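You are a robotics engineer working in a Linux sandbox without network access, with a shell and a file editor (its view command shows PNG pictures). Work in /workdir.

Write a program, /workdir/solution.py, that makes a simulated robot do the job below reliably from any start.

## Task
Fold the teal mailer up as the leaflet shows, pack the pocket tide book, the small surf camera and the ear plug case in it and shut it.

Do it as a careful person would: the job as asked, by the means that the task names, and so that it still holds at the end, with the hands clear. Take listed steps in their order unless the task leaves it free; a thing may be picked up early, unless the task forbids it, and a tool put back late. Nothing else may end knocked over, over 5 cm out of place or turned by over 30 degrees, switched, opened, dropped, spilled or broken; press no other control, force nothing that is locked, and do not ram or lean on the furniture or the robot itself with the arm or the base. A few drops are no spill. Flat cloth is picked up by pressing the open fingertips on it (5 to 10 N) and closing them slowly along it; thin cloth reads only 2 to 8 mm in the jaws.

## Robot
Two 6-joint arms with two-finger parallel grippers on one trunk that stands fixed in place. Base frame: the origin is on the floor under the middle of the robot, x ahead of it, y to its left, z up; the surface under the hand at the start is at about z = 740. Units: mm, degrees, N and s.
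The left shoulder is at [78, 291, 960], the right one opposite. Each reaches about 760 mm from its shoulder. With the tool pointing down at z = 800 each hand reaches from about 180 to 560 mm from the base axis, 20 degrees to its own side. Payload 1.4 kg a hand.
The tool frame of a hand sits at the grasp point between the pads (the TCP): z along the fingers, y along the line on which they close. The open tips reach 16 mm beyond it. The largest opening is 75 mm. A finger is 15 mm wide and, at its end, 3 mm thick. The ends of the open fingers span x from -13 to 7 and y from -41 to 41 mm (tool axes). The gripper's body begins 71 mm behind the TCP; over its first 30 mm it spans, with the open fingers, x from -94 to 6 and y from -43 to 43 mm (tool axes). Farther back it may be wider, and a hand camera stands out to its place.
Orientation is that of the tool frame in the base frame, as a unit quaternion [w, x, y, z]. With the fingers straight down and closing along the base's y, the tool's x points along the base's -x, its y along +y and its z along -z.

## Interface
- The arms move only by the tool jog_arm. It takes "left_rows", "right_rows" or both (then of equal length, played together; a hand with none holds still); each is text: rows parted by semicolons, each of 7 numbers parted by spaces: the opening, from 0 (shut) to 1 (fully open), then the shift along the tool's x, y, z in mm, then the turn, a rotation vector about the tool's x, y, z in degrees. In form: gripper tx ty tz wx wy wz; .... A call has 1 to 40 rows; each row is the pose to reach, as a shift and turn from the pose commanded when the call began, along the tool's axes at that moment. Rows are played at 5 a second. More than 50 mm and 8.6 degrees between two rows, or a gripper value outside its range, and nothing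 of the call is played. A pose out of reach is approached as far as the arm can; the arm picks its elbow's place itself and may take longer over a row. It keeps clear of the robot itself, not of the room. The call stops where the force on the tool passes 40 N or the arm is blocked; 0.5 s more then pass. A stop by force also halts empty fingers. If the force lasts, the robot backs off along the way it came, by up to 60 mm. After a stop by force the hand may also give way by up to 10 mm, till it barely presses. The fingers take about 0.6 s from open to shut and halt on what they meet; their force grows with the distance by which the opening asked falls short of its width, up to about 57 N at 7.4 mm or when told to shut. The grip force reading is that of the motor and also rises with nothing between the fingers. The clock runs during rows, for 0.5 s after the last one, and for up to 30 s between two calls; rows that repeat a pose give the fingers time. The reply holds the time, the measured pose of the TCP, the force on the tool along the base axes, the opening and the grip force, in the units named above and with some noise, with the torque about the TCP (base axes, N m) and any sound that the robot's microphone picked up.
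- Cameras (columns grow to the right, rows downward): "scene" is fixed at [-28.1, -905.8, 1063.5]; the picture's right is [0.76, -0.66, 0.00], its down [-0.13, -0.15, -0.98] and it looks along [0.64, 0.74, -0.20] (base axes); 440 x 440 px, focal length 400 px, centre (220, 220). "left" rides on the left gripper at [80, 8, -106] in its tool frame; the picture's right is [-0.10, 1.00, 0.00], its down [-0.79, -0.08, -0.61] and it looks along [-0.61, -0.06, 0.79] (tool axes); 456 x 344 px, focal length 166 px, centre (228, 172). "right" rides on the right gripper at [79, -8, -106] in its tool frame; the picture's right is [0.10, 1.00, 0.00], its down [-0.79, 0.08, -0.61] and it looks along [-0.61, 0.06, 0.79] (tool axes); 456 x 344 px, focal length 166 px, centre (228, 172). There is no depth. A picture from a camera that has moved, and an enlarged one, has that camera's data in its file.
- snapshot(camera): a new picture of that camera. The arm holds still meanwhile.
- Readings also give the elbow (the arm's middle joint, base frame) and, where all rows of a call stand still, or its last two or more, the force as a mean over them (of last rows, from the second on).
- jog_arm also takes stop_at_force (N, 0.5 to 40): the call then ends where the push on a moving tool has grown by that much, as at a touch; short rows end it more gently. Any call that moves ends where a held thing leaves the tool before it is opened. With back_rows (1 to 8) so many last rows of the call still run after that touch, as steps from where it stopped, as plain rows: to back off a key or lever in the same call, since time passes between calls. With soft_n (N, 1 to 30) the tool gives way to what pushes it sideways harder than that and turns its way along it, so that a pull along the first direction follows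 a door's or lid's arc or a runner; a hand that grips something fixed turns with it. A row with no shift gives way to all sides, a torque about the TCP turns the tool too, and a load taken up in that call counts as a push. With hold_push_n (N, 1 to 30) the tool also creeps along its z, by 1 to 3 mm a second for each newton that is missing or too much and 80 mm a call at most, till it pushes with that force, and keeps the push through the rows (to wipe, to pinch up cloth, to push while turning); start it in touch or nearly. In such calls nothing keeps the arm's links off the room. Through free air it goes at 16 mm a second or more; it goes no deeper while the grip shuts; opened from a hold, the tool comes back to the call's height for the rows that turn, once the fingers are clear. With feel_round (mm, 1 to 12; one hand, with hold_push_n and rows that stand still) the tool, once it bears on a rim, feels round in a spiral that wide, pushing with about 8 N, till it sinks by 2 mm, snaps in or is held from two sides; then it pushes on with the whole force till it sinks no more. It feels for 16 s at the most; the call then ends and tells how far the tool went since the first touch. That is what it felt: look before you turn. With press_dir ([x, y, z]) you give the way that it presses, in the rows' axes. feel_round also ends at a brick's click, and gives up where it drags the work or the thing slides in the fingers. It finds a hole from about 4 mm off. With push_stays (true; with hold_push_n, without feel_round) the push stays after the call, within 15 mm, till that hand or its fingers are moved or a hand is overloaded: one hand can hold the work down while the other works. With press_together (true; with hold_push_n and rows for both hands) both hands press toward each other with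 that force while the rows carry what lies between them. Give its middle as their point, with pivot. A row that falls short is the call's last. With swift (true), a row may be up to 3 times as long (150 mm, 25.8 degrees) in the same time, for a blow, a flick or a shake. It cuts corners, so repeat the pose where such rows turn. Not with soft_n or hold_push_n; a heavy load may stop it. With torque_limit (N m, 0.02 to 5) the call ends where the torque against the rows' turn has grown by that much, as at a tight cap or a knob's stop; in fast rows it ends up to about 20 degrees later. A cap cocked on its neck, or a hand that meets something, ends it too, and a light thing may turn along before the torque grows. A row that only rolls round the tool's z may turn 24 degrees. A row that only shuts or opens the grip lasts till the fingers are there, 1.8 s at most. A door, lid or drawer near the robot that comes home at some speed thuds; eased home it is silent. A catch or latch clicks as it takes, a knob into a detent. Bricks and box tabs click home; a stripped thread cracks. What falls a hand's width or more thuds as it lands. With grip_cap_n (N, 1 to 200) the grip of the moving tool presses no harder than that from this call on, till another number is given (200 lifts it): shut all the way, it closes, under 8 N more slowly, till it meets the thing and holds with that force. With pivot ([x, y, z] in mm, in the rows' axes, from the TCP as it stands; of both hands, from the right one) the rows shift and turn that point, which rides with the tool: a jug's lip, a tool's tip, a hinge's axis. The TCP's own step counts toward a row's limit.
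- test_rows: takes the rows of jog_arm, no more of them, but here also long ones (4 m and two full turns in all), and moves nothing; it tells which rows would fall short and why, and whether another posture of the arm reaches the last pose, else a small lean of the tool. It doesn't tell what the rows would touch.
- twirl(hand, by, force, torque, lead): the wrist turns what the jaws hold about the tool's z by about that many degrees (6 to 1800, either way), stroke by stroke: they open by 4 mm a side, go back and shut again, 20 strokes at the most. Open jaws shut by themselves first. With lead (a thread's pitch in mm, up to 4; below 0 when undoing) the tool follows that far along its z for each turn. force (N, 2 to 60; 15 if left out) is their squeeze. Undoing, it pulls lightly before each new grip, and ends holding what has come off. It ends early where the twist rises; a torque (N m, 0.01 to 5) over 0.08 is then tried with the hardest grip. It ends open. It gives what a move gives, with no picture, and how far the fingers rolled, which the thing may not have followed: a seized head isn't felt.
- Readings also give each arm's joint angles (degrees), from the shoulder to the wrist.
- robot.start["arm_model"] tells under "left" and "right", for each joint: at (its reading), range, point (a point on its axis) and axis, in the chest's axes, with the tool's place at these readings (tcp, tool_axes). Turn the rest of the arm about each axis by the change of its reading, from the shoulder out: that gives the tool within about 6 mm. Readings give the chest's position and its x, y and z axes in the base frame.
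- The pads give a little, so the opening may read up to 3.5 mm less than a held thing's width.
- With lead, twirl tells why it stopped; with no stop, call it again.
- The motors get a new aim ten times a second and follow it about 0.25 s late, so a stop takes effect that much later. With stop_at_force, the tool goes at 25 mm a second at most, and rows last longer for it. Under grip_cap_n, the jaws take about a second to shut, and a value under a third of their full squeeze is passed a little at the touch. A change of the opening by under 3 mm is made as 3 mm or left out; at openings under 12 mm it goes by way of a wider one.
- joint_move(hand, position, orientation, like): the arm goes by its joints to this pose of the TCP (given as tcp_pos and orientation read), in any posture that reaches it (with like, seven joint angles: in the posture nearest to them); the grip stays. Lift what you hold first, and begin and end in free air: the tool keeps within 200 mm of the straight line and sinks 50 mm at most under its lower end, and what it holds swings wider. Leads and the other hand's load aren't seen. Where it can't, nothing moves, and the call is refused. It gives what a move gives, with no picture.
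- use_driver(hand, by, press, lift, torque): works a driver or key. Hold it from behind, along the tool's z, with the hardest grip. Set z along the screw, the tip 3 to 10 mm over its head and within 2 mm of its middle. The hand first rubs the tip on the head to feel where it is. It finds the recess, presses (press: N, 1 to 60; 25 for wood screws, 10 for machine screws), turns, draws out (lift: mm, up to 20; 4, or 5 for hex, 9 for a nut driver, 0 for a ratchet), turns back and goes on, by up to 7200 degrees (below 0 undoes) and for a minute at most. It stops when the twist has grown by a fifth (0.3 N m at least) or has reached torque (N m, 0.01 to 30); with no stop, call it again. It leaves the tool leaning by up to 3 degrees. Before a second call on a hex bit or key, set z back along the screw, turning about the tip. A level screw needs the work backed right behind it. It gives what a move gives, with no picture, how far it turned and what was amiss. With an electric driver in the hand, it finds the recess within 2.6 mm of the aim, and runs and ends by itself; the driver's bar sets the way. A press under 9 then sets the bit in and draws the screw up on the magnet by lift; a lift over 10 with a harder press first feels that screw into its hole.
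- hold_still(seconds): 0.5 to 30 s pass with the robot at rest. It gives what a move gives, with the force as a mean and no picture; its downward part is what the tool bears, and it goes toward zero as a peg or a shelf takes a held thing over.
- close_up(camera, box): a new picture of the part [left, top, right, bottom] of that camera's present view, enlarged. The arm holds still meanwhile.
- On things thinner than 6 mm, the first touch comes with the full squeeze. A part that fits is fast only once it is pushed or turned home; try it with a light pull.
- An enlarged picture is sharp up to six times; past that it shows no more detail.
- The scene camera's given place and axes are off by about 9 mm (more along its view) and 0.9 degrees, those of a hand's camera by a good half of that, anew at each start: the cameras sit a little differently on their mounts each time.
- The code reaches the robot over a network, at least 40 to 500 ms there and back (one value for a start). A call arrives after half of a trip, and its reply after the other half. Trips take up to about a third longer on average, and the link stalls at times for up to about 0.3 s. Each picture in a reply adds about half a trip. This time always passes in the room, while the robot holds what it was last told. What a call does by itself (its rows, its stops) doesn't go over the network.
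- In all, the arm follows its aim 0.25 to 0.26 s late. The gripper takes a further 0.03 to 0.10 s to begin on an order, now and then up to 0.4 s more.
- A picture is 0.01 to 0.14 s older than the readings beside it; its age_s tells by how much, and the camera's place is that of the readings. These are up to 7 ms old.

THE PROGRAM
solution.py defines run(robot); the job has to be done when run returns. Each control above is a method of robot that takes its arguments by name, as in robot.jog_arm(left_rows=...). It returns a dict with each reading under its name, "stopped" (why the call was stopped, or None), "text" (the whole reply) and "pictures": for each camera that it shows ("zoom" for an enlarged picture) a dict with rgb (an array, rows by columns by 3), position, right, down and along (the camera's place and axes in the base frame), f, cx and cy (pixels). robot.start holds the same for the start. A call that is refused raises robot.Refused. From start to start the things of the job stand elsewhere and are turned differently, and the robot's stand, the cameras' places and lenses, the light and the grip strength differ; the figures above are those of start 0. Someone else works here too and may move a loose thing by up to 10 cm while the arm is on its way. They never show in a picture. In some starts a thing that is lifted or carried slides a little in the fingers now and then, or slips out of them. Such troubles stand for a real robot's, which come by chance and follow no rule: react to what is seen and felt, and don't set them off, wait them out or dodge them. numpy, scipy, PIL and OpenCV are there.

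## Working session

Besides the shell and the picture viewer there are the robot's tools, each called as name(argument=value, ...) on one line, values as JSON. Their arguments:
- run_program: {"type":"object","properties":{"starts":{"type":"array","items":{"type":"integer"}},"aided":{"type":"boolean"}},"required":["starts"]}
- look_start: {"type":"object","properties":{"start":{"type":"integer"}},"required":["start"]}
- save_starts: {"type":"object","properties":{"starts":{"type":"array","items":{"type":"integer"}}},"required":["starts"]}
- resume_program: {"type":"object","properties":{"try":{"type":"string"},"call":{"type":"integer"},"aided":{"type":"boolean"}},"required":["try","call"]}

Start 0 reads:
time_s: 0.0
left_tcp_pos: [298.7, 147.5, 1022.9]
left_orientation: [0.001, 0.002, 1.0, -0.009]
left_wrist_force: [-0.3, -0.4, 0.1]
left_wrist_torque: [-0.04, -0.03, -0.05]
left_grip_width: 75.0
left_gripper_force: 0.0
left_joint angles: [27.9, 11.0, 0.0, 82.7, 85.7, 89.2, 27.7]
left_elbow: [122.1, 267.1, 1219.0]
right_tcp_pos: [321.7, -85.9, 953.6]
right_orientation: [0.001, -0.003, 1.0, 0.008]
right_wrist_force: [0.8, -0.3, 0.6]
right_wrist_torque: [-0.03, -0.04, 0.02]
right_grip_width: 75.0
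right_gripper_force: 0.1
right_joint angles: [34.7, 22.0, 0.0, 84.3, 73.2, 89.3, 34.5]
right_elbow: [158.0, -232.1, 1204.9]
chest position: [-0.0, 0.1, 960.0]
chest axes: [[1.0, 0.0, 0.0], [0.0, 1.0, 0.0], [0.0, 0.0, 1.0]]
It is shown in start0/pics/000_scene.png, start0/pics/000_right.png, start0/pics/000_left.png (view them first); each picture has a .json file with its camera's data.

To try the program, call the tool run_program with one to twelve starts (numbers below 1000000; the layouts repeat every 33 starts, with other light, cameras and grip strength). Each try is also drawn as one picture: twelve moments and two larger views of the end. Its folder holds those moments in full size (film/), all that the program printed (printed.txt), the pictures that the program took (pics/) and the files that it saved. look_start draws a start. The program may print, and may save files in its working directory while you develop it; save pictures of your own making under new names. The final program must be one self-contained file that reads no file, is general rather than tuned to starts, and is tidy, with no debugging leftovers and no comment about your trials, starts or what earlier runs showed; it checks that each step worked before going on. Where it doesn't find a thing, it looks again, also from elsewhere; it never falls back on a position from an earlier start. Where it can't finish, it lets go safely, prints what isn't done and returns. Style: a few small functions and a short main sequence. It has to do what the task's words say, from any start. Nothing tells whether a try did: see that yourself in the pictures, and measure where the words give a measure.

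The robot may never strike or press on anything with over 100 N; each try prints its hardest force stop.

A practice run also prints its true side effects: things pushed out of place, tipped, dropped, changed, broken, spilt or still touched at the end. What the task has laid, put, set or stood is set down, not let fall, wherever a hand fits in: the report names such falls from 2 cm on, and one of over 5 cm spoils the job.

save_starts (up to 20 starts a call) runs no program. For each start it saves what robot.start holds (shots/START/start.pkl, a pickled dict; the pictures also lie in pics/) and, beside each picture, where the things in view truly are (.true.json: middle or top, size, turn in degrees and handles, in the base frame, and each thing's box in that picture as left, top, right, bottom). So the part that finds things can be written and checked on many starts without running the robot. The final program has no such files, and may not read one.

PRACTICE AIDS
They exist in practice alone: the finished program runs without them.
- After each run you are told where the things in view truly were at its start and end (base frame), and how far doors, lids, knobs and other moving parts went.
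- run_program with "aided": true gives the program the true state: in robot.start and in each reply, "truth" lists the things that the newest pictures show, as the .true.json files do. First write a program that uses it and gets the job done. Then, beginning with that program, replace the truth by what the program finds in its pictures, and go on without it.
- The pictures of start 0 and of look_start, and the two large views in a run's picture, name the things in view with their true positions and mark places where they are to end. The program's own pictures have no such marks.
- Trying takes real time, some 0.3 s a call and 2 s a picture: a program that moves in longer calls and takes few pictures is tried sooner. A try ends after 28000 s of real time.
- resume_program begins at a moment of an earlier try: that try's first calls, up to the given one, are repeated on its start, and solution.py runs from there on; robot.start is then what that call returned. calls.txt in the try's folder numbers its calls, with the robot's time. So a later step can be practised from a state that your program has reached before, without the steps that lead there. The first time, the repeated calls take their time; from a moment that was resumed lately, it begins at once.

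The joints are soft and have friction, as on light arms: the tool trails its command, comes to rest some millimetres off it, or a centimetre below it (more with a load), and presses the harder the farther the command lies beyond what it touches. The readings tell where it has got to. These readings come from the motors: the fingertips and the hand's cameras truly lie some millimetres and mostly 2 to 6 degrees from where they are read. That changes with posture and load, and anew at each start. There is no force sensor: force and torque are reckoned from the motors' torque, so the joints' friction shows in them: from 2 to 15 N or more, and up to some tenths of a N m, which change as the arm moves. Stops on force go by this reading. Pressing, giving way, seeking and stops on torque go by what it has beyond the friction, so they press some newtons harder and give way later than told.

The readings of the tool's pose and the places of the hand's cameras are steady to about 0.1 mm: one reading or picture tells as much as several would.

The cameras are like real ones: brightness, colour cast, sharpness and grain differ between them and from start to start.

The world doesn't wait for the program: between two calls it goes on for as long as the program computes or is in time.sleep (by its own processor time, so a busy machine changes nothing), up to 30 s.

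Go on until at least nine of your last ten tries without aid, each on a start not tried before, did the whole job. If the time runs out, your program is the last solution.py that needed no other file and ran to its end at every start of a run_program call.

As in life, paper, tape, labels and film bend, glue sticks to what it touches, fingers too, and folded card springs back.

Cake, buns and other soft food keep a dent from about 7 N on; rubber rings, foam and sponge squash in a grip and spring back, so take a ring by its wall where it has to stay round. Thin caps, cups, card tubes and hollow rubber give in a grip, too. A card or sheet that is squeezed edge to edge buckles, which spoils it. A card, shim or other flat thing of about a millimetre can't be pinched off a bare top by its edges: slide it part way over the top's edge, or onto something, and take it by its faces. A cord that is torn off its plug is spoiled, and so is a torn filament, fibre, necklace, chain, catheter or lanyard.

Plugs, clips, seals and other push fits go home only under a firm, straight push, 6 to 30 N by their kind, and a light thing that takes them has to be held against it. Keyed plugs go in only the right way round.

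```bash
cd /workdir; ls -laR . | head -50; cat start0/pics/*.json; nproc; free -g; python3 -V
```

```text
.:
total 16
drwxr-xr-x  4 agent agent 4096 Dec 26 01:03 .
drwxr-xr-x 22 root  root  4096 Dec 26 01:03 ..
drwxr-xr-x  2 agent agent 4096 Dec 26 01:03 pics
drwxr-xr-x  3 agent agent 4096 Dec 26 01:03 start0

./pics:
total 8
drwxr-xr-x 2 agent agent 4096 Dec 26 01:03 .
drwxr-xr-x 4 agent agent 4096 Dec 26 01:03 ..

./start0:
total 12
drwxr-xr-x 3 agent agent 4096 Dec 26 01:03 .
drwxr-xr-x 4 agent agent 4096 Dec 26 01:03 ..
drwxr-xr-x 2 agent agent 4096 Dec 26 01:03 pics

./start0/pics:
total 804
drwxr-xr-x 2 agent agent   4096 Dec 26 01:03 .
drwxr-xr-x 3 agent agent   4096 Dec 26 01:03 ..
-rw-r--r-- 1 agent agent    197 Jan  1  1970 000_left.json
-rw-r--r-- 1 agent agent 235951 Jan  1  1970 000_left.png
-rw-r--r-- 1 agent agent    196 Jan  1  1970 000_right.json
-rw-r--r-- 1 agent agent 256336 Jan  1  1970 000_right.png
-rw-r--r-- 1 agent agent    196 Jan  1  1970 000_scene.json
-rw-r--r-- 1 agent agent 305054 Jan  1  1970 000_scene.png
{"position": [219.3, 156.8, 1129.0], "right": [0.1022, 0.9946, -0.0172], "down": [0.7856, -0.0701, 0.6147], "along": [0.6102, -0.0763, -0.7885], "f": 165.5, "cx": 228.0, "cy": 172.0, "age_s": 0.02}{"position": [242.1, -95.2, 1058.6], "right": [-0.1012, 0.9947, 0.0156], "down": [0.7857, 0.0703, 0.6146], "along": [0.6103, 0.0744, -0.7887], "f": 165.5, "cx": 228.0, "cy": 172.0, "age_s": 0.032}{"position": [-28.1, -905.8, 1063.5], "right": [0.7554, -0.6552, 0.0], "down": [-0.1284, -0.1481, -0.9806], "along": [0.6425, 0.7408, -0.196], "f": 400.1, "cx": 220.0, "cy": 220.0, "age_s": 0.043}2
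               total        used        free      shared  buff/cache   available
Mem:               3           0           3           0           0           3
Swap:              0           0           0
Python 3.13.15
```

View /workdir/start0/pics/000_scene.png

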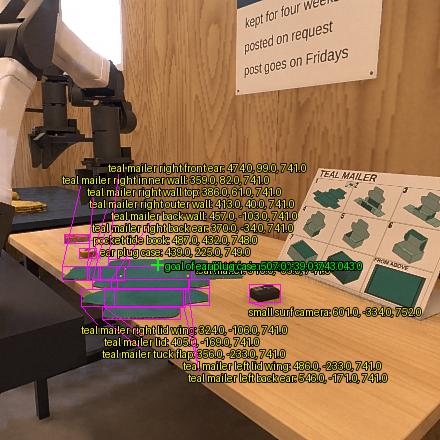

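View /workdir/start0/pics/000_right.png

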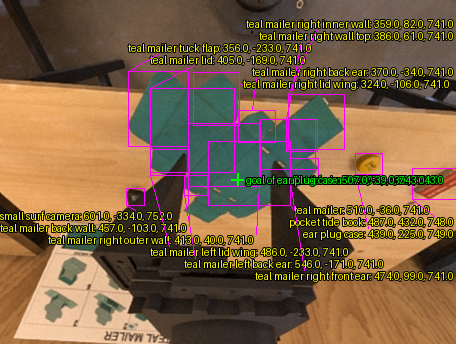

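View /workdir/start0/pics/000_left.png

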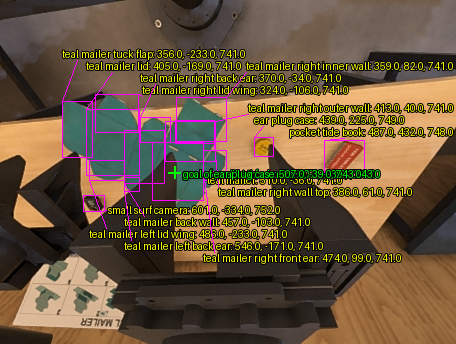

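save_starts(starts=[0,1,2,3,4,5,6,7,8,9,10,11,12,13,14,15,16,17,18,19])

```text
shots/0: start.pkl, pics/000_scene.true.json, pics/000_right.true.json, pics/000_left.true.json
shots/1: start.pkl, pics/000_scene.true.json, pics/000_right.true.json, pics/000_left.true.json
shots/2: start.pkl, pics/000_scene.true.json, pics/000_right.true.json, pics/000_left.true.json
shots/3: start.pkl, pics/000_scene.true.json, pics/000_right.true.json, pics/000_left.true.json
shots/4: start.pkl, pics/000_scene.true.json, pics/000_right.true.json, pics/000_left.true.json
shots/5: start.pkl, pics/000_scene.true.json, pics/000_right.true.json, pics/000_left.true.json
shots/6: start.pkl, pics/000_scene.true.json, pics/000_right.true.json, pics/000_left.true.json
shots/7: start.pkl, pics/000_scene.true.json, pics/000_right.true.json, pics/000_left.true.json
shots/8: start.pkl, pics/000_scene.true.json, pics/000_right.true.json, pics/000_left.true.json
shots/9: start.pkl, pics/000_scene.true.json, pics/000_right.true.json, pics/000_left.true.json
shots/10: start.pkl, pics/000_scene.true.json, pics/000_right.true.json, pics/000_left.true.json
shots/11: start.pkl, pics/000_scene.true.json, pics/000_right.true.json, pics/000_left.true.json
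shots/12: start.pkl, pics/000_scene.true.json, pics/000_right.true.json, pics/000_left.true.json
shots/13: start.pkl, pics/000_scene.true.json, pics/000_right.true.json, pics/000_left.true.json
shots/14: start.pkl, pics/000_scene.true.json, pics/000_right.true.json, pics/000_left.true.json
shots/15: start.pkl, pics/000_scene.true.json, pics/000_right.true.json, pics/000_left.true.json
shots/16: start.pkl, pics/000_scene.true.json, pics/000_right.true.json, pics/000_left.true.json
shots/17: start.pkl, pics/000_scene.true.json, pics/000_right.true.json, pics/000_left.true.json
shots/18: start.pkl, pics/000_scene.true.json, pics/000_right.true.json, pics/000_left.true.json
shots/19: start.pkl, pics/000_scene.true.json, pics/000_right.true.json, pics/000_left.true.json
```

save_starts(starts=[20,21,22,23,24,25,26,27,28,29,30,31,32])

```text
shots/20: start.pkl, pics/000_scene.true.json, pics/000_right.true.json, pics/000_left.true.json
shots/21: start.pkl, pics/000_scene.true.json, pics/000_right.true.json, pics/000_left.true.json
shots/22: start.pkl, pics/000_scene.true.json, pics/000_right.true.json, pics/000_left.true.json
shots/23: start.pkl, pics/000_scene.true.json, pics/000_right.true.json, pics/000_left.true.json
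shots/24: start.pkl, pics/000_scene.true.json, pics/000_right.true.json, pics/000_left.true.json
shots/25: start.pkl, pics/000_scene.true.json, pics/000_right.true.json, pics/000_left.true.json
shots/26: start.pkl, pics/000_scene.true.json, pics/000_right.true.json, pics/000_left.true.json
shots/27: start.pkl, pics/000_scene.true.json, pics/000_right.true.json, pics/000_left.true.json
shots/28: start.pkl, pics/000_scene.true.json, pics/000_right.true.json, pics/000_left.true.json
shots/29: start.pkl, pics/000_scene.true.json, pics/000_right.true.json, pics/000_left.true.json
shots/30: start.pkl, pics/000_scene.true.json, pics/000_right.true.json, pics/000_left.true.json
shots/31: start.pkl, pics/000_scene.true.json, pics/000_right.true.json, pics/000_left.true.json
shots/32: start.pkl, pics/000_scene.true.json, pics/000_right.true.json, pics/000_left.true.json
```

```bash
cd /workdir; ls shots/0 shots/0/pics; cat shots/0/pics/000_right.true.json; echo; cat shots/0/pics/000_scene.true.json; python3 -c "
import pickle
d=pickle.load(open('shots/0/start.pkl','rb'))
for k,v in d.items():
    if k=='pictures':
        for c,p in v.items(): print(c,{a:(b if a!='rgb' else b.shape) for a,b in p.items()})
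    else: print(k,v)
"
```

```text
shots/0:
pics
start.pkl

shots/0/pics:
000_left.json
000_left.png
000_left.true.json
000_right.json
000_right.png
000_right.true.json
000_scene.json
000_scene.png
000_scene.true.json
{"time_s": 0.0, "things": [{"name": "teal mailer", "centre": [510.0, -36.0, 741.0], "size": [181.0, 108.0, 3.0], "yaw": 142.0, "tilt": 0, "foot_top_z": [740.0, 743.0], "box": [208, 141, 290, 205]}, {"name": "pocket tide book", "centre": [487.0, 432.0, 748.0], "size": [80.0, 52.0, 16.0], "yaw": -22.0, "tilt": 0, "foot_top_z": [740.0, 756.0], "box": [412, 168, 456, 199]}, {"name": "teal mailer inside", "top": [507.0, -39.0, 743.0], "size": [137.0, 81.0], "yaw": 142.0}, {"name": "small surf camera", "centre": [601.0, -334.0, 752.0], "size": [58.0, 40.0, 24.0], "yaw": -12.0, "tilt": 0, "foot_top_z": [740.0, 764.0], "box": [126, 188, 144, 205]}, {"name": "ear plug case", "centre": [439.0, 225.0, 749.0], "size": [46.0, 46.0, 18.0], "yaw": 54.0, "tilt": 0, "foot_top_z": [740.0, 758.0], "box": [355, 153, 382, 174]}, {"name": "teal mailer right lid wing", "centre": [324.0, -106.0, 741.0], "handles": [[300.0, -100.0, 741.0]], "moves": "turns", "axis": [0.62, 0.79, 0.0], "pivot": [344.0, -119.0, 741.0], "now": 0.0, "shut_open": [90.0, 0.0], "box": [193, 72, 239, 125]}, {"name": "teal mailer right back ear", "centre": [370.0, -34.0, 741.0], "handles": [[359.0, -19.0, 741.0]], "moves": "turns", "axis": [0.62, 0.79, 0.0], "pivot": [388.0, -50.0, 741.0], "now": 0.0, "shut_open": [90.0, 0.0], "box": [238, 110, 275, 142]}, {"name": "teal mailer lid", "centre": [405.0, -169.0, 741.0], "moves": "turns", "axis": [-0.79, 0.62, 0.0], "pivot": [438.0, -128.0, 741.0], "now": -0.0, "shut_open": [90.0, 0.0], "box": [150, 88, 234, 172]}, {"name": "teal mailer back wall", "centre": [457.0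, -103.0, 741.0], "moves": "turns", "axis": [-0.79, 0.62, 0.0], "pivot": [477.0, -79.0, 741.0], "now": -0.0, "shut_open": [90.0, 0.0], "box": [188, 123, 259, 186]}, {"name": "teal mailer tuck flap", "centre": [356.0, -233.0, 741.0], "handles": [[344.0, -248.0, 741.0]], "moves": "turns", "axis": [-0.79, 0.62, 0.0], "pivot": [373.0, -210.0, 741.0], "now": -0.0, "shut_open": [90.0, 0.0], "box": [128, 71, 188, 146]}, {"name": "teal mailer right outer wall", "centre": [413.0, 40.0, 741.0], "moves": "turns", "axis": [0.62, 0.79, 0.0], "pivot": [438.0, 20.0, 741.0], "now": -0.0, "shut_open": [90.0, 0.0], "box": [260, 119, 315, 169]}, {"name": "teal mailer right wall top", "centre": [386.0, 61.0, 741.0], "moves": "turns", "axis": [0.62, 0.79, 0.0], "pivot": [389.0, 59.0, 741.0], "now": -0.0, "shut_open": [90.0, 0.0], "box": [286, 119, 317, 151]}, {"name": "teal mailer right inner wall", "centre": [359.0, 82.0, 741.0], "handles": [[341.0, 97.0, 741.0]], "moves": "turns", "axis": [0.62, 0.79, 0.0], "pivot": [383.0, 63.0, 741.0], "now": 0.0, "shut_open": [90.0, 0.0], "box": [288, 94, 344, 149]}, {"name": "teal mailer left lid wing", "centre": [486.0, -233.0, 741.0], "handles": [[498.0, -255.0, 741.0]], "moves": "turns", "axis": [-0.62, -0.79, 0.0], "pivot": [469.0, -217.0, 741.0], "now": 0.0, "shut_open": [90.0, 0.0], "box": [150, 149, 189, 175]}, {"name": "teal mailer left back ear", "centre": [546.0, -171.0, 741.0], "handles": [[562.0, -179.0, 741.0]], "moves": "turns", "axis": [-0.62, -0.79, 0.0], "pivot": [526.0, -158.0, 741.0], "now": 0.0, "shut_open": [90.0, 0.0], "box": [184, 175, 207, 195]}, {"name": "teal mailer right front ear", "centre": [474.0, 99.0, 741.0], "handles": [[458.0, 107.0, 741.0]], "moves": "turns", "axis": [0.62, 0.79, 0.0], "pivot": [494.0, 86.0, 741.0], "now":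 -0.0, "shut_open": [90.0, 0.0], "box": [290, 158, 318, 182]}]}
{"time_s": 0.0, "things": [{"name": "teal mailer", "centre": [510.0, -36.0, 741.0], "size": [181.0, 108.0, 3.0], "yaw": 142.0, "tilt": 0, "foot_top_z": [740.0, 743.0], "box": [116, 266, 191, 279]}, {"name": "pocket tide book", "centre": [487.0, 432.0, 748.0], "size": [80.0, 52.0, 16.0], "yaw": -22.0, "tilt": 0, "foot_top_z": [740.0, 756.0], "box": [64, 234, 89, 243]}, {"name": "teal mailer inside", "top": [507.0, -39.0, 743.0], "size": [137.0, 81.0], "yaw": 142.0}, {"name": "small surf camera", "centre": [601.0, -334.0, 752.0], "size": [58.0, 40.0, 24.0], "yaw": -12.0, "tilt": 0, "foot_top_z": [740.0, 764.0], "box": [249, 284, 280, 302]}, {"name": "ear plug case", "centre": [439.0, 225.0, 749.0], "size": [46.0, 46.0, 18.0], "yaw": 54.0, "tilt": 0, "foot_top_z": [740.0, 758.0], "box": [79, 248, 96, 258]}, {"name": "teal mailer right lid wing", "centre": [324.0, -106.0, 741.0], "handles": [[300.0, -100.0, 741.0]], "moves": "turns", "axis": [0.62, 0.79, 0.0], "pivot": [344.0, -119.0, 741.0], "now": 0.0, "shut_open": [90.0, 0.0], "box": [81, 289, 114, 306]}, {"name": "teal mailer right back ear", "centre": [370.0, -34.0, 741.0], "handles": [[359.0, -19.0, 741.0]], "moves": "turns", "axis": [0.62, 0.79, 0.0], "pivot": [388.0, -50.0, 741.0], "now": 0.0, "shut_open": [90.0, 0.0], "box": [92, 279, 117, 289]}, {"name": "teal mailer lid", "centre": [405.0, -169.0, 741.0], "moves": "turns", "axis": [-0.79, 0.62, 0.0], "pivot": [438.0, -128.0, 741.0], "now": -0.0, "shut_open": [90.0, 0.0], "box": [104, 288, 185, 307]}, {"name": "teal mailer back wall", "centre": [457.0, -103.0, 741.0], "moves": "turns", "axis": [-0.79, 0.62, 0.0], "pivot": [477.0, -79.0, 741.0], "now": -0.0, "shut_open": [90.0, 0.0], "box": [111, 279, 189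, 289]}, {"name": "teal mailer tuck flap", "centre": [356.0, -233.0, 741.0], "handles": [[344.0, -248.0, 741.0]], "moves": "turns", "axis": [-0.79, 0.62, 0.0], "pivot": [373.0, -210.0, 741.0], "now": -0.0, "shut_open": [90.0, 0.0], "box": [102, 306, 180, 319]}, {"name": "teal mailer right outer wall", "centre": [413.0, 40.0, 741.0], "moves": "turns", "axis": [0.62, 0.79, 0.0], "pivot": [438.0, 20.0, 741.0], "now": -0.0, "shut_open": [90.0, 0.0], "box": [89, 266, 124, 280]}, {"name": "teal mailer right wall top", "centre": [386.0, 61.0, 741.0], "moves": "turns", "axis": [0.62, 0.79, 0.0], "pivot": [389.0, 59.0, 741.0], "now": -0.0, "shut_open": [90.0, 0.0], "box": [87, 266, 100, 280]}, {"name": "teal mailer right inner wall", "centre": [359.0, 82.0, 741.0], "handles": [[341.0, 97.0, 741.0]], "moves": "turns", "axis": [0.62, 0.79, 0.0], "pivot": [383.0, 63.0, 741.0], "now": 0.0, "shut_open": [90.0, 0.0], "box": [62, 266, 98, 280]}, {"name": "teal mailer left lid wing", "centre": [486.0, -233.0, 741.0], "handles": [[498.0, -255.0, 741.0]], "moves": "turns", "axis": [-0.62, -0.79, 0.0], "pivot": [469.0, -217.0, 741.0], "now": 0.0, "shut_open": [90.0, 0.0], "box": [183, 288, 209, 305]}, {"name": "teal mailer left back ear", "centre": [546.0, -171.0, 741.0], "handles": [[562.0, -179.0, 741.0]], "moves": "turns", "axis": [-0.62, -0.79, 0.0], "pivot": [526.0, -158.0, 741.0], "now": 0.0, "shut_open": [90.0, 0.0], "box": [188, 279, 209, 288]}, {"name": "teal mailer right front ear", "centre": [474.0, 99.0, 741.0], "handles": [[458.0, 107.0, 741.0]], "moves": "turns", "axis": [0.62, 0.79, 0.0], "pivot": [494.0, 86.0, 741.0], "now": -0.0, "shut_open": [90.0, 0.0], "box": [108, 259, 129, 266]}]}stopped None
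text time_s: 0.0
left_tcp_pos: [298.7, 147.5, 1022.9]
left_orientation: [0.001, 0.002, 1.0, -0.009]
left_wrist_force: [-0.3, -0.4, 0.1]
left_wrist_torque: [-0.04, -0.03, -0.05]
left_grip_width: 75.0
left_gripper_force: 0.0
left_joint angles: [27.9, 11.0, 0.0, 82.7, 85.7, 89.2, 27.7]
left_elbow: [122.1, 267.1, 1219.0]
right_tcp_pos: [321.7, -85.9, 953.6]
right_orientation: [0.001, -0.003, 1.0, 0.008]
right_wrist_force: [0.8, -0.3, 0.6]
right_wrist_torque: [-0.03, -0.04, 0.02]
right_grip_width: 75.0
right_gripper_force: 0.1
right_joint angles: [34.7, 22.0, 0.0, 84.3, 73.2, 89.3, 34.5]
right_elbow: [158.0, -232.1, 1204.9]
chest position: [-0.0, 0.1, 960.0]
chest axes: [[1.0, 0.0, 0.0], [0.0, 1.0, 0.0], [0.0, 0.0, 1.0]]
time_s 0.0
left_tcp_pos [298.7, 147.5, 1022.9]
left_orientation [0.001, 0.002, 1.0, -0.009]
left_wrist_force [-0.3, -0.4, 0.1]
left_wrist_torque [-0.04, -0.03, -0.05]
left_grip_width 75.0
left_gripper_force 0.0
left_joint angles [27.9, 11.0, 0.0, 82.7, 85.7, 89.2, 27.7]
left_elbow [122.1, 267.1, 1219.0]
right_tcp_pos [321.7, -85.9, 953.6]
right_orientation [0.001, -0.003, 1.0, 0.008]
right_wrist_force [0.8, -0.3, 0.6]
right_wrist_torque [-0.03, -0.04, 0.02]
right_grip_width 75.0
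right_gripper_force 0.1
right_joint angles [34.7, 22.0, 0.0, 84.3, 73.2, 89.3, 34.5]
right_elbow [158.0, -232.1, 1204.9]
chest position [-0.0, 0.1, 960.0]
chest axes [[1.0, 0.0, 0.0], [0.0, 1.0, 0.0], [0.0, 0.0, 1.0]]
scene {'position': array([ -28.1, -905.8, 1063.5]), 'right': array([ 0.7554, -0.6552,  0.    ]), 'down': array([-0.1284, -0.1481, -0.9806]), 'along': array([ 0.6425,  0.7408, -0.196 ]), 'f': 400.1, 'cx': 220.0, 'cy': 220.0, 'age_s': 0.043, 'rgb': (440, 440, 3)}
right {'position': array([ 242.1,  -95.2, 1058.6]), 'right': array([-0.1012,  0.9947,  0.0156]), 'down': array([0.7857, 0.0703, 0.6146]), 'along': array([ 0.6103,  0.0744, -0.7887]), 'f': 165.5, 'cx': 228.0, 'cy': 172.0, 'age_s': 0.032, 'rgb': (344, 456, 3)}
left {'position': array([ 219.3,  156.8, 1129. ]), 'right': array([ 0.1022,  0.9946, -0.0172]), 'down': array([ 0.7856, -0.0701,  0.6147]), 'along': array([ 0.6102, -0.0763, -0.7885]), 'f': 165.5, 'cx': 228.0, 'cy': 172.0, 'age_s': 0.02, 'rgb': (344, 456, 3)}
arm_model {'left': {'at': [27.94, 11.03, 0.0, 82.7, 85.74, 89.18, 27.72], 'range': [[-148.0, 173.0], [-88.0, 118.0], [0.0, 0.0], [2.0, 175.0], [-88.0, 88.0], [2.0, 178.0], [-118.0, 118.0]], 'point': [[60.0, 300.0, -40.9], [77.7, 290.6, 0.0], [77.7, 290.6, 0.0], [122.3, 267.0, 259.1], [341.7, 150.6, 303.1], [377.2, 131.8, 229.5], [342.4, 149.7, 193.8]], 'axis': [[0.0, 0.0, -1.0], [0.4685, 0.8835, 0.0], [0.0, 0.0, 0.0], [0.4685, 0.8835, 0.0], [0.4685, 0.8835, 0.0], [0.8834, -0.4685, 0.0094], [-0.0016, 0.017, 0.9999]], 'slides': [False, False, False, False, False, False, False], 'tcp': [298.6, 147.6, 62.7], 'tool_axes': [[-1.0, 0.0038, -0.0017], [0.0039, 0.9998, -0.017], [0.0016, -0.017, -0.9999]]}, 'right': {'at': [34.72, 21.97, 0.0, 84.27, 73.17, 89.3, 34.45], 'range': [[-148.0, 173.0], [-88.0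, 118.0], [0.0, 0.0], [2.0, 175.0], [-88.0, 88.0], [2.0, 178.0], [-118.0, 118.0]], 'point': [[60.0, -300.0, -40.9], [76.4, -288.6, 0.0], [76.4, -288.6, 0.0], [157.6, -232.3, 244.8], [364.7, -88.8, 234.0], [397.8, -65.9, 160.4], [365.4, -87.8, 124.7]], 'axis': [[0.0, 0.0, 1.0], [-0.5696, 0.8219, 0.0], [0.0, 0.0, 0.0], [-0.5696, 0.8219, 0.0], [-0.5696, 0.8219, 0.0], [-0.8219, -0.5696, -0.0104], [0.0016, 0.016, -0.9999]], 'slides': [False, False, False, False, False, False, False], 'tcp': [321.6, -85.9, -6.4], 'tool_axes': [[-1.0, -0.0048, -0.0017], [-0.0048, 0.9999, 0.016], [0.0016, 0.016, -0.9999]]}}
```

```bash
cd /workdir; mkdir -p v; python3 -c "
from PIL import Image
im=Image.open('shots/0/pics/000_scene.png'); im.resize((1320,1320),Image.LANCZOS).save('v/a.png')
im=Image.open('shots/0/pics/000_right.png'); im.resize((1368,1032),Image.LANCZOS).save('v/b.png')
"
python3 - <<'E'
import json
for s in range(33):
    T={}
    for c in ['scene','left','right']:
        for t in json.load(open(f'shots/{s}/pics/000_{c}.true.json'))['things']: T[t['name']]=t
    print(s,[(n[:14],t.get('centre',t.get('top')),t['size'],t['yaw']) for n,t in T.items() if 'size' in t and 'inside' not in n])
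E
```

```text
0 [('teal mailer', [510.0, -36.0, 741.0], [181.0, 108.0, 3.0], 142.0), ('pocket tide bo', [487.0, 432.0, 748.0], [80.0, 52.0, 16.0], -22.0), ('small surf cam', [601.0, -334.0, 752.0], [58.0, 40.0, 24.0], -12.0), ('ear plug case', [439.0, 225.0, 749.0], [46.0, 46.0, 18.0], 54.0)]
1 [('teal mailer', [453.0, 200.0, 741.0], [181.0, 108.0, 3.0], -178.0), ('pocket tide bo', [563.0, 454.0, 748.0], [80.0, 52.0, 16.0], 177.0), ('small surf cam', [338.0, -148.0, 752.0], [58.0, 40.0, 24.0], -45.0), ('ear plug case', [305.0, 400.0, 749.0], [46.0, 46.0, 18.0], 51.0)]
2 [('teal mailer', [398.0, -26.0, 741.0], [181.0, 108.0, 3.0], -48.0), ('pocket tide bo', [521.0, 270.0, 748.0], [80.0, 52.0, 16.0], -7.0), ('small surf cam', [307.0, -185.0, 752.0], [58.0, 40.0, 24.0], -11.0), ('ear plug case', [380.0, 239.0, 749.0], [46.0, 46.0, 18.0], -33.0)]
3 [('teal mailer', [395.0, 125.0, 741.0], [181.0, 108.0, 3.0], -108.0), ('pocket tide bo', [588.0, 416.0, 748.0], [80.0, 52.0, 16.0], 66.0), ('small surf cam', [556.0, -96.0, 752.0], [58.0, 40.0, 24.0], 126.0), ('ear plug case', [589.0, 275.0, 749.0], [46.0, 46.0, 18.0], -17.0)]
4 [('teal mailer', [522.0, -15.0, 741.0], [181.0, 108.0, 3.0], 123.0), ('pocket tide bo', [661.0, 318.0, 748.0], [80.0, 52.0, 16.0], -180.0), ('small surf cam', [537.0, -226.0, 752.0], [58.0, 40.0, 24.0], -72.0), ('ear plug case', [397.0, 285.0, 749.0], [46.0, 46.0, 18.0], -96.0)]
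5 [('teal mailer', [333.0, 43.0, 741.0], [181.0, 108.0, 3.0], 44.0), ('pocket tide bo', [524.0, 318.0, 748.0], [80.0, 52.0, 16.0], -80.0), ('small surf cam', [343.0, -202.0, 752.0], [58.0, 40.0, 24.0], -120.0), ('ear plug case', [499.0, 466.0, 749.0], [46.0, 46.0, 18.0], -45.0)]
6 [('teal mailer', [321.0, 35.0, 741.0], [181.0, 108.0, 3.0], -76.0), ('pocket tide bo', [402.0, 311.0, 748.0], [80.0, 52.0, 16.0], -6.0), ('small surf cam', [285.0, -328.0, 752.0], [58.0, 40.0, 24.0], -20.0), ('ear plug case', [293.0, 347.0, 749.0], [46.0, 46.0, 18.0], 110.0)]
7 [('teal mailer', [384.0, -16.0, 741.0], [181.0, 108.0, 3.0], -21.0), ('pocket tide bo', [490.0, 318.0, 748.0], [80.0, 52.0, 16.0], -153.0), ('small surf cam', [338.0, -390.0, 752.0], [58.0, 40.0, 24.0], -108.0), ('ear plug case', [346.0, 307.0, 749.0], [46.0, 46.0, 18.0], -91.0)]
8 [('teal mailer', [474.0, 177.0, 741.0], [181.0, 108.0, 3.0], -142.0), ('pocket tide bo', [391.0, 387.0, 748.0], [80.0, 52.0, 16.0], 94.0), ('small surf cam', [417.0, -70.0, 752.0], [58.0, 40.0, 24.0], 123.0), ('ear plug case', [591.0, 426.0, 749.0], [46.0, 46.0, 18.0], -5.0)]
9 [('teal mailer', [394.0, -67.0, 741.0], [181.0, 108.0, 3.0], -76.0), ('pocket tide bo', [475.0, 265.0, 748.0], [80.0, 52.0, 16.0], 149.0), ('small surf cam', [335.0, -362.0, 752.0], [58.0, 40.0, 24.0], -117.0), ('ear plug case', [301.0, 332.0, 749.0], [46.0, 46.0, 18.0], 177.0)]
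10 [('teal mailer', [455.0, 133.0, 741.0], [181.0, 108.0, 3.0], -82.0), ('pocket tide bo', [445.0, 435.0, 748.0], [80.0, 52.0, 16.0], 107.0), ('small surf cam', [388.0, -269.0, 752.0], [58.0, 40.0, 24.0], -25.0), ('ear plug case', [537.0, 351.0, 749.0], [46.0, 46.0, 18.0], -85.0)]
11 [('teal mailer', [401.0, 217.0, 741.0], [181.0, 108.0, 3.0], -132.0), ('pocket tide bo', [459.0, 499.0, 748.0], [80.0, 52.0, 16.0], 111.0), ('small surf cam', [271.0, -278.0, 752.0], [58.0, 40.0, 24.0], -51.0), ('ear plug case', [246.0, 299.0, 749.0], [46.0, 46.0, 18.0], 113.0)]
12 [('teal mailer', [288.0, -13.0, 741.0], [181.0, 108.0, 3.0], -73.0), ('pocket tide bo', [371.0, 309.0, 748.0], [80.0, 52.0, 16.0], 151.0), ('small surf cam', [359.0, -267.0, 752.0], [58.0, 40.0, 24.0], 152.0), ('ear plug case', [289.0, 400.0, 749.0], [46.0, 46.0, 18.0], 84.0)]
13 [('teal mailer', [433.0, -20.0, 741.0], [181.0, 108.0, 3.0], -111.0), ('pocket tide bo', [356.0, 221.0, 748.0], [80.0, 52.0, 16.0], -168.0), ('small surf cam', [539.0, -280.0, 752.0], [58.0, 40.0, 24.0], 14.0), ('ear plug case', [655.0, 131.0, 749.0], [46.0, 46.0, 18.0], 66.0)]
14 [('teal mailer', [392.0, 20.0, 741.0], [181.0, 108.0, 3.0], -118.0), ('pocket tide bo', [580.0, 266.0, 748.0], [80.0, 52.0, 16.0], -95.0), ('small surf cam', [382.0, -236.0, 752.0], [58.0, 40.0, 24.0], 124.0), ('ear plug case', [463.0, 360.0, 749.0], [46.0, 46.0, 18.0], -7.0)]
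15 [('teal mailer', [397.0, -41.0, 741.0], [181.0, 108.0, 3.0], -68.0), ('pocket tide bo', [405.0, 311.0, 748.0], [80.0, 52.0, 16.0], -29.0), ('small surf cam', [312.0, -288.0, 752.0], [58.0, 40.0, 24.0], -96.0), ('ear plug case', [463.0, 197.0, 749.0], [46.0, 46.0, 18.0], 22.0)]
16 [('teal mailer', [479.0, 114.0, 741.0], [181.0, 108.0, 3.0], -151.0), ('pocket tide bo', [622.0, 322.0, 748.0], [80.0, 52.0, 16.0], 131.0), ('small surf cam', [451.0, -395.0, 752.0], [58.0, 40.0, 24.0], -149.0), ('ear plug case', [510.0, 353.0, 749.0], [46.0, 46.0, 18.0], -17.0)]
17 [('teal mailer', [481.0, 127.0, 741.0], [181.0, 108.0, 3.0], 56.0), ('pocket tide bo', [412.0, 414.0, 748.0], [80.0, 52.0, 16.0], 90.0), ('small surf cam', [314.0, -170.0, 752.0], [58.0, 40.0, 24.0], -21.0), ('ear plug case', [472.0, 564.0, 749.0], [46.0, 46.0, 18.0], 165.0)]
18 [('teal mailer', [433.0, 79.0, 741.0], [181.0, 108.0, 3.0], 175.0), ('pocket tide bo', [633.0, 312.0, 748.0], [80.0, 52.0, 16.0], 135.0), ('small surf cam', [420.0, -291.0, 752.0], [58.0, 40.0, 24.0], 172.0), ('ear plug case', [297.0, 305.0, 749.0], [46.0, 46.0, 18.0], -176.0)]
19 [('teal mailer', [509.0, -9.0, 741.0], [181.0, 108.0, 3.0], 52.0), ('pocket tide bo', [493.0, 333.0, 748.0], [80.0, 52.0, 16.0], 130.0), ('small surf cam', [524.0, -267.0, 752.0], [58.0, 40.0, 24.0], -146.0), ('ear plug case', [367.0, 343.0, 749.0], [46.0, 46.0, 18.0], -94.0)]
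20 [('teal mailer', [437.0, 218.0, 741.0], [181.0, 108.0, 3.0], -124.0), ('pocket tide bo', [381.0, 473.0, 748.0], [80.0, 52.0, 16.0], 22.0), ('small surf cam', [308.0, -65.0, 752.0], [58.0, 40.0, 24.0], 105.0), ('ear plug case', [293.0, 377.0, 749.0], [46.0, 46.0, 18.0], -38.0)]
21 [('teal mailer', [506.0, 23.0, 741.0], [181.0, 108.0, 3.0], 28.0), ('pocket tide bo', [522.0, 325.0, 748.0], [80.0, 52.0, 16.0], 86.0), ('small surf cam', [462.0, -305.0, 752.0], [58.0, 40.0, 24.0], -48.0), ('ear plug case', [272.0, 409.0, 749.0], [46.0, 46.0, 18.0], -27.0)]
22 [('teal mailer', [420.0, 56.0, 741.0], [181.0, 108.0, 3.0], -75.0), ('pocket tide bo', [670.0, 356.0, 748.0], [80.0, 52.0, 16.0], 61.0), ('small surf cam', [629.0, -203.0, 752.0], [58.0, 40.0, 24.0], -35.0), ('ear plug case', [448.0, 497.0, 749.0], [46.0, 46.0, 18.0], 91.0)]
23 [('teal mailer', [364.0, 126.0, 741.0], [181.0, 108.0, 3.0], 129.0), ('pocket tide bo', [276.0, 466.0, 748.0], [80.0, 52.0, 16.0], 171.0), ('small surf cam', [362.0, -322.0, 752.0], [58.0, 40.0, 24.0], 63.0), ('ear plug case', [424.0, 378.0, 749.0], [46.0, 46.0, 18.0], -74.0)]
24 [('teal mailer', [452.0, -22.0, 741.0], [181.0, 108.0, 3.0], 56.0), ('pocket tide bo', [552.0, 341.0, 748.0], [80.0, 52.0, 16.0], -101.0), ('small surf cam', [290.0, -381.0, 752.0], [58.0, 40.0, 24.0], -108.0), ('ear plug case', [464.0, 215.0, 749.0], [46.0, 46.0, 18.0], 91.0)]
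25 [('teal mailer', [475.0, 101.0, 741.0], [181.0, 108.0, 3.0], 102.0), ('pocket tide bo', [485.0, 395.0, 748.0], [80.0, 52.0, 16.0], -110.0), ('small surf cam', [286.0, -301.0, 752.0], [58.0, 40.0, 24.0], 168.0), ('ear plug case', [242.0, 368.0, 749.0], [46.0, 46.0, 18.0], -18.0)]
26 [('teal mailer', [424.0, 158.0, 741.0], [181.0, 108.0, 3.0], -13.0), ('pocket tide bo', [355.0, 539.0, 748.0], [80.0, 52.0, 16.0], -66.0), ('small surf cam', [410.0, -32.0, 752.0], [58.0, 40.0, 24.0], -55.0), ('ear plug case', [310.0, 417.0, 749.0], [46.0, 46.0, 18.0], 170.0)]
27 [('teal mailer', [455.0, 101.0, 741.0], [181.0, 108.0, 3.0], -73.0), ('pocket tide bo', [501.0, 470.0, 748.0], [80.0, 52.0, 16.0], -107.0), ('small surf cam', [303.0, -127.0, 752.0], [58.0, 40.0, 24.0], -124.0), ('ear plug case', [529.0, 365.0, 749.0], [46.0, 46.0, 18.0], 149.0)]
28 [('teal mailer', [271.0, 6.0, 741.0], [181.0, 108.0, 3.0], -79.0), ('pocket tide bo', [408.0, 387.0, 748.0], [80.0, 52.0, 16.0], 61.0), ('small surf cam', [339.0, -356.0, 752.0], [58.0, 40.0, 24.0], 13.0), ('ear plug case', [426.0, 255.0, 749.0], [46.0, 46.0, 18.0], -28.0)]
29 [('teal mailer', [320.0, 195.0, 741.0], [181.0, 108.0, 3.0], 46.0), ('pocket tide bo', [513.0, 449.0, 748.0], [80.0, 52.0, 16.0], 33.0), ('small surf cam', [305.0, -157.0, 752.0], [58.0, 40.0, 24.0], 69.0), ('ear plug case', [332.0, 451.0, 749.0], [46.0, 46.0, 18.0], 63.0)]
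30 [('teal mailer', [483.0, 96.0, 741.0], [181.0, 108.0, 3.0], 152.0), ('pocket tide bo', [563.0, 404.0, 748.0], [80.0, 52.0, 16.0], -107.0), ('small surf cam', [270.0, -205.0, 752.0], [58.0, 40.0, 24.0], 107.0), ('ear plug case', [572.0, 274.0, 749.0], [46.0, 46.0, 18.0], -31.0)]
31 [('teal mailer', [493.0, -45.0, 741.0], [181.0, 108.0, 3.0], 3.0), ('pocket tide bo', [390.0, 302.0, 748.0], [80.0, 52.0, 16.0], -81.0), ('small surf cam', [265.0, -260.0, 752.0], [58.0, 40.0, 24.0], 109.0), ('ear plug case', [297.0, 187.0, 749.0], [46.0, 46.0, 18.0], -124.0)]
32 [('teal mailer', [414.0, -1.0, 741.0], [181.0, 108.0, 3.0], -32.0), ('pocket tide bo', [373.0, 451.0, 748.0], [80.0, 52.0, 16.0], 151.0), ('small surf cam', [406.0, -365.0, 752.0], [58.0, 40.0, 24.0], -10.0), ('ear plug case', [350.0, 275.0, 749.0], [46.0, 46.0, 18.0], 128.0)]
```

View /workdir/v/a.png

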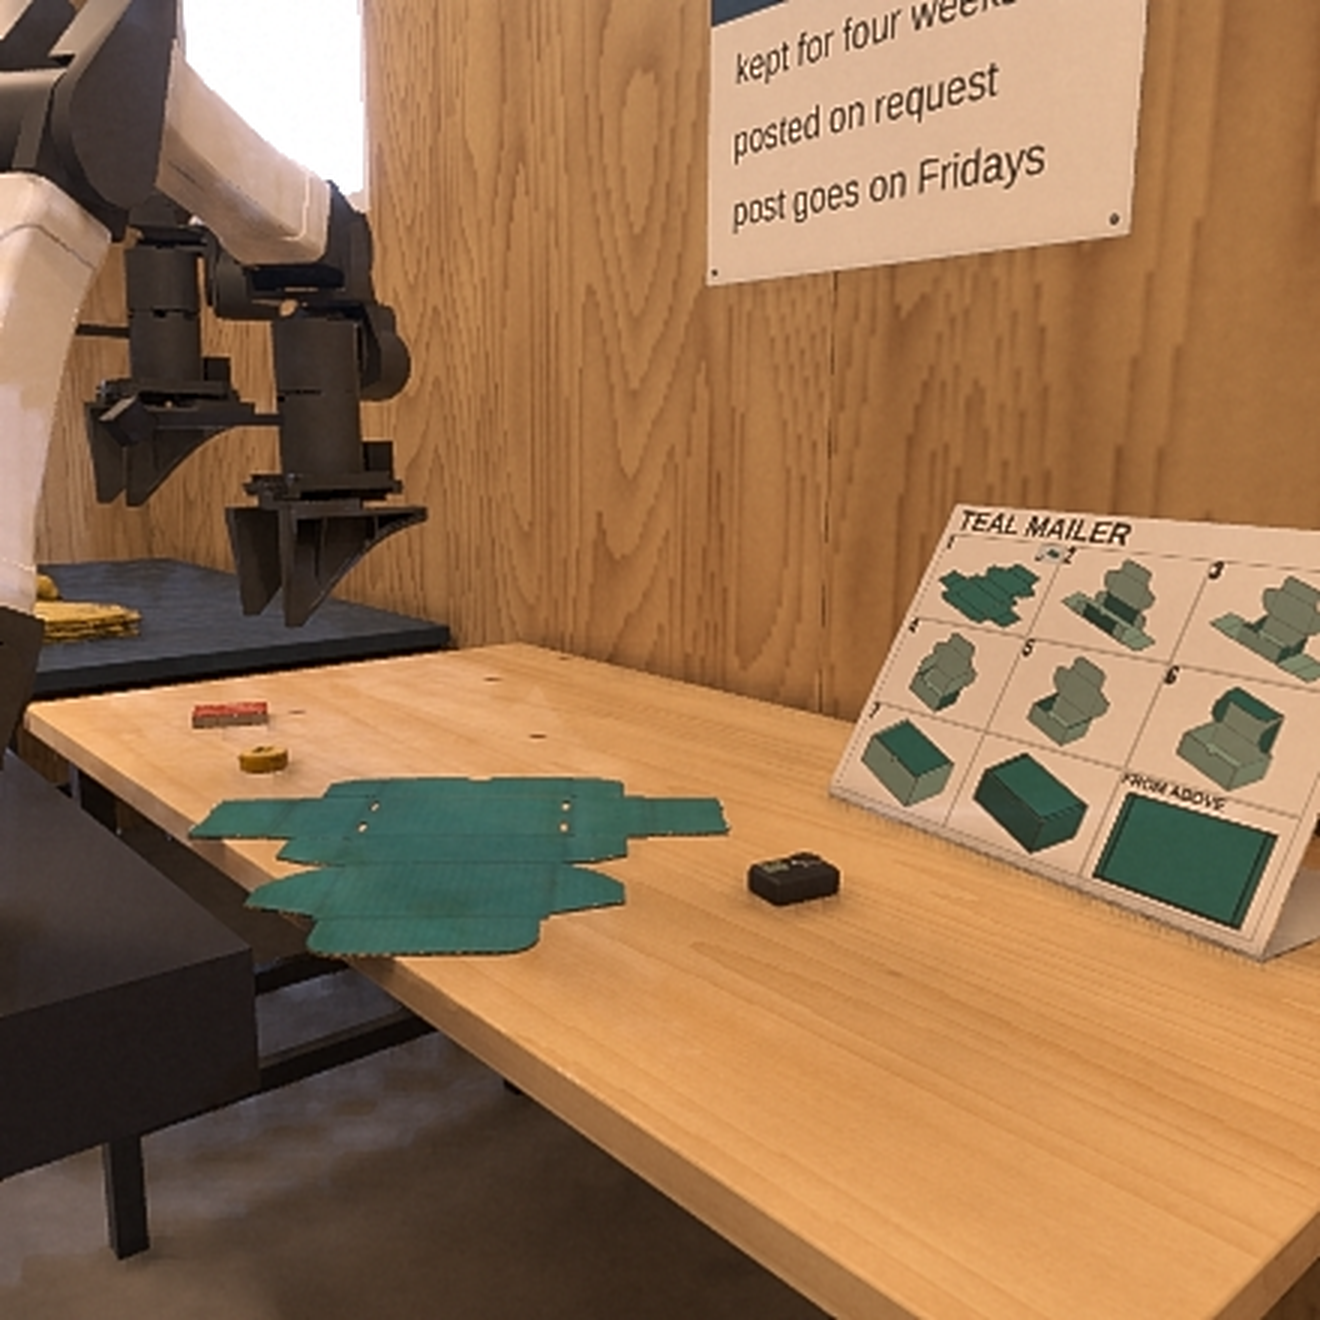

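View /workdir/v/b.png

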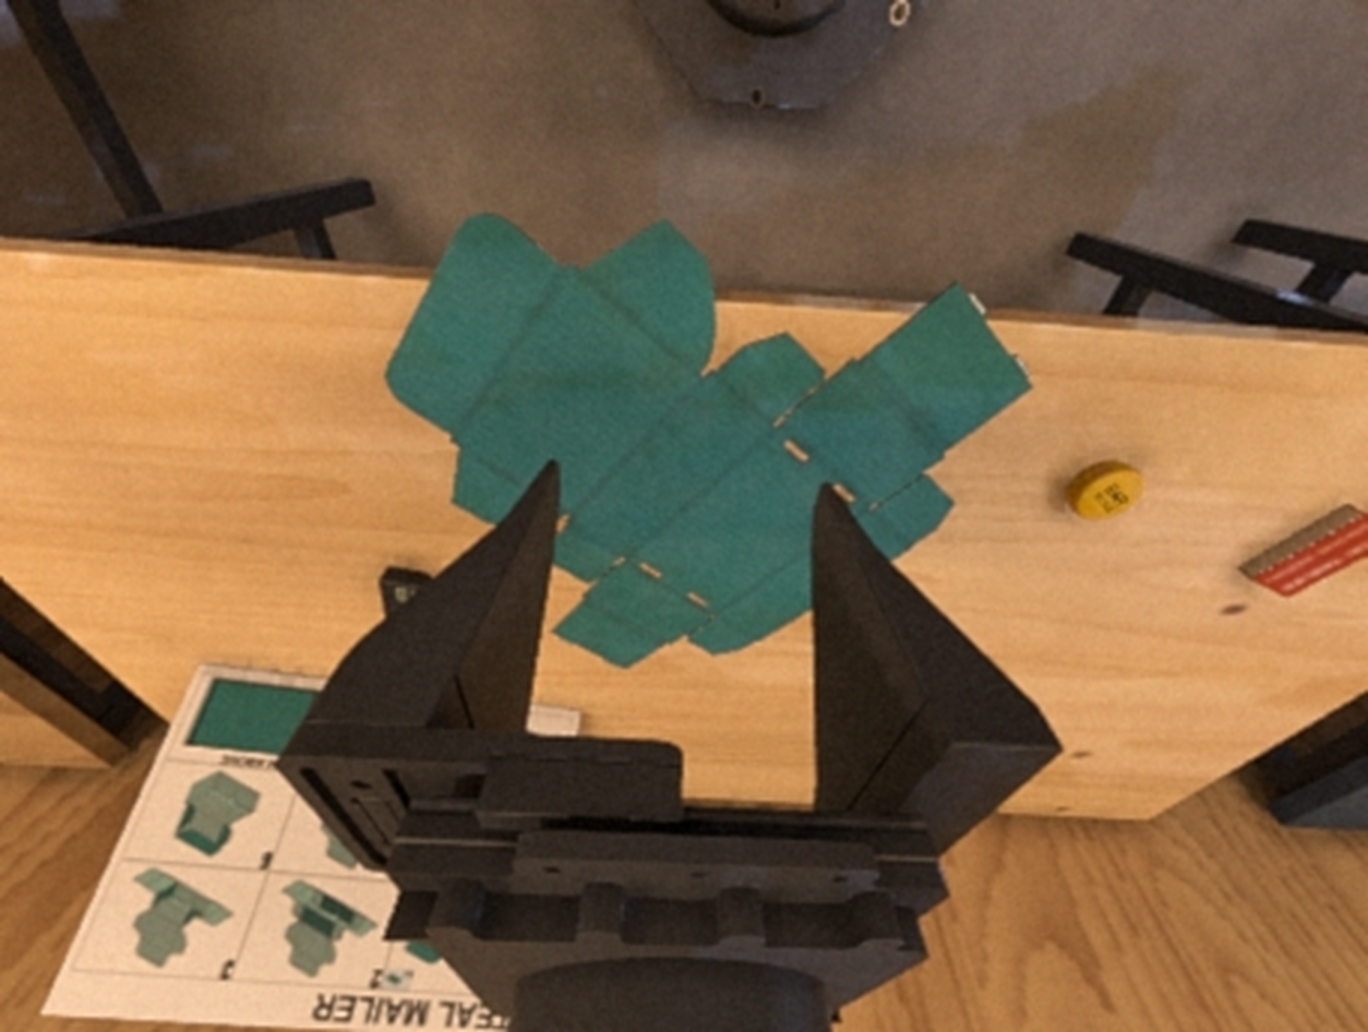

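```bash
cd /workdir; cat > solution.py <<'E'
from PIL import Image
def run(robot):
    for i,b in enumerate([[300,160,380,240],[360,165,440,245],[280,205,360,285],[345,215,435,305],[270,160,440,330],[335,172,365,202],[0,90,160,250]]):
        r=robot.close_up(camera='scene',box=b)
        print(r['text'])
        print({k:(v if k!='rgb' else v.shape) for k,v in r['pictures']['zoom'].items()})
    print([a for a in dir(robot) if not a.startswith('_')])
E
python3 - <<'E'
from PIL import Image, ImageDraw
W=Image.new('RGB',(440*4,440*3))
for k,s in enumerate(range(1,13)):
    im=Image.open(f'shots/{s}/pics/000_scene.png').convert('RGB'); ImageDraw.Draw(im).text((5,5),str(s),fill='red')
    W.paste(im,((k%4)*440,(k//4)*440))
W.save('v/a.png')
E
```

```text
(no output)
```

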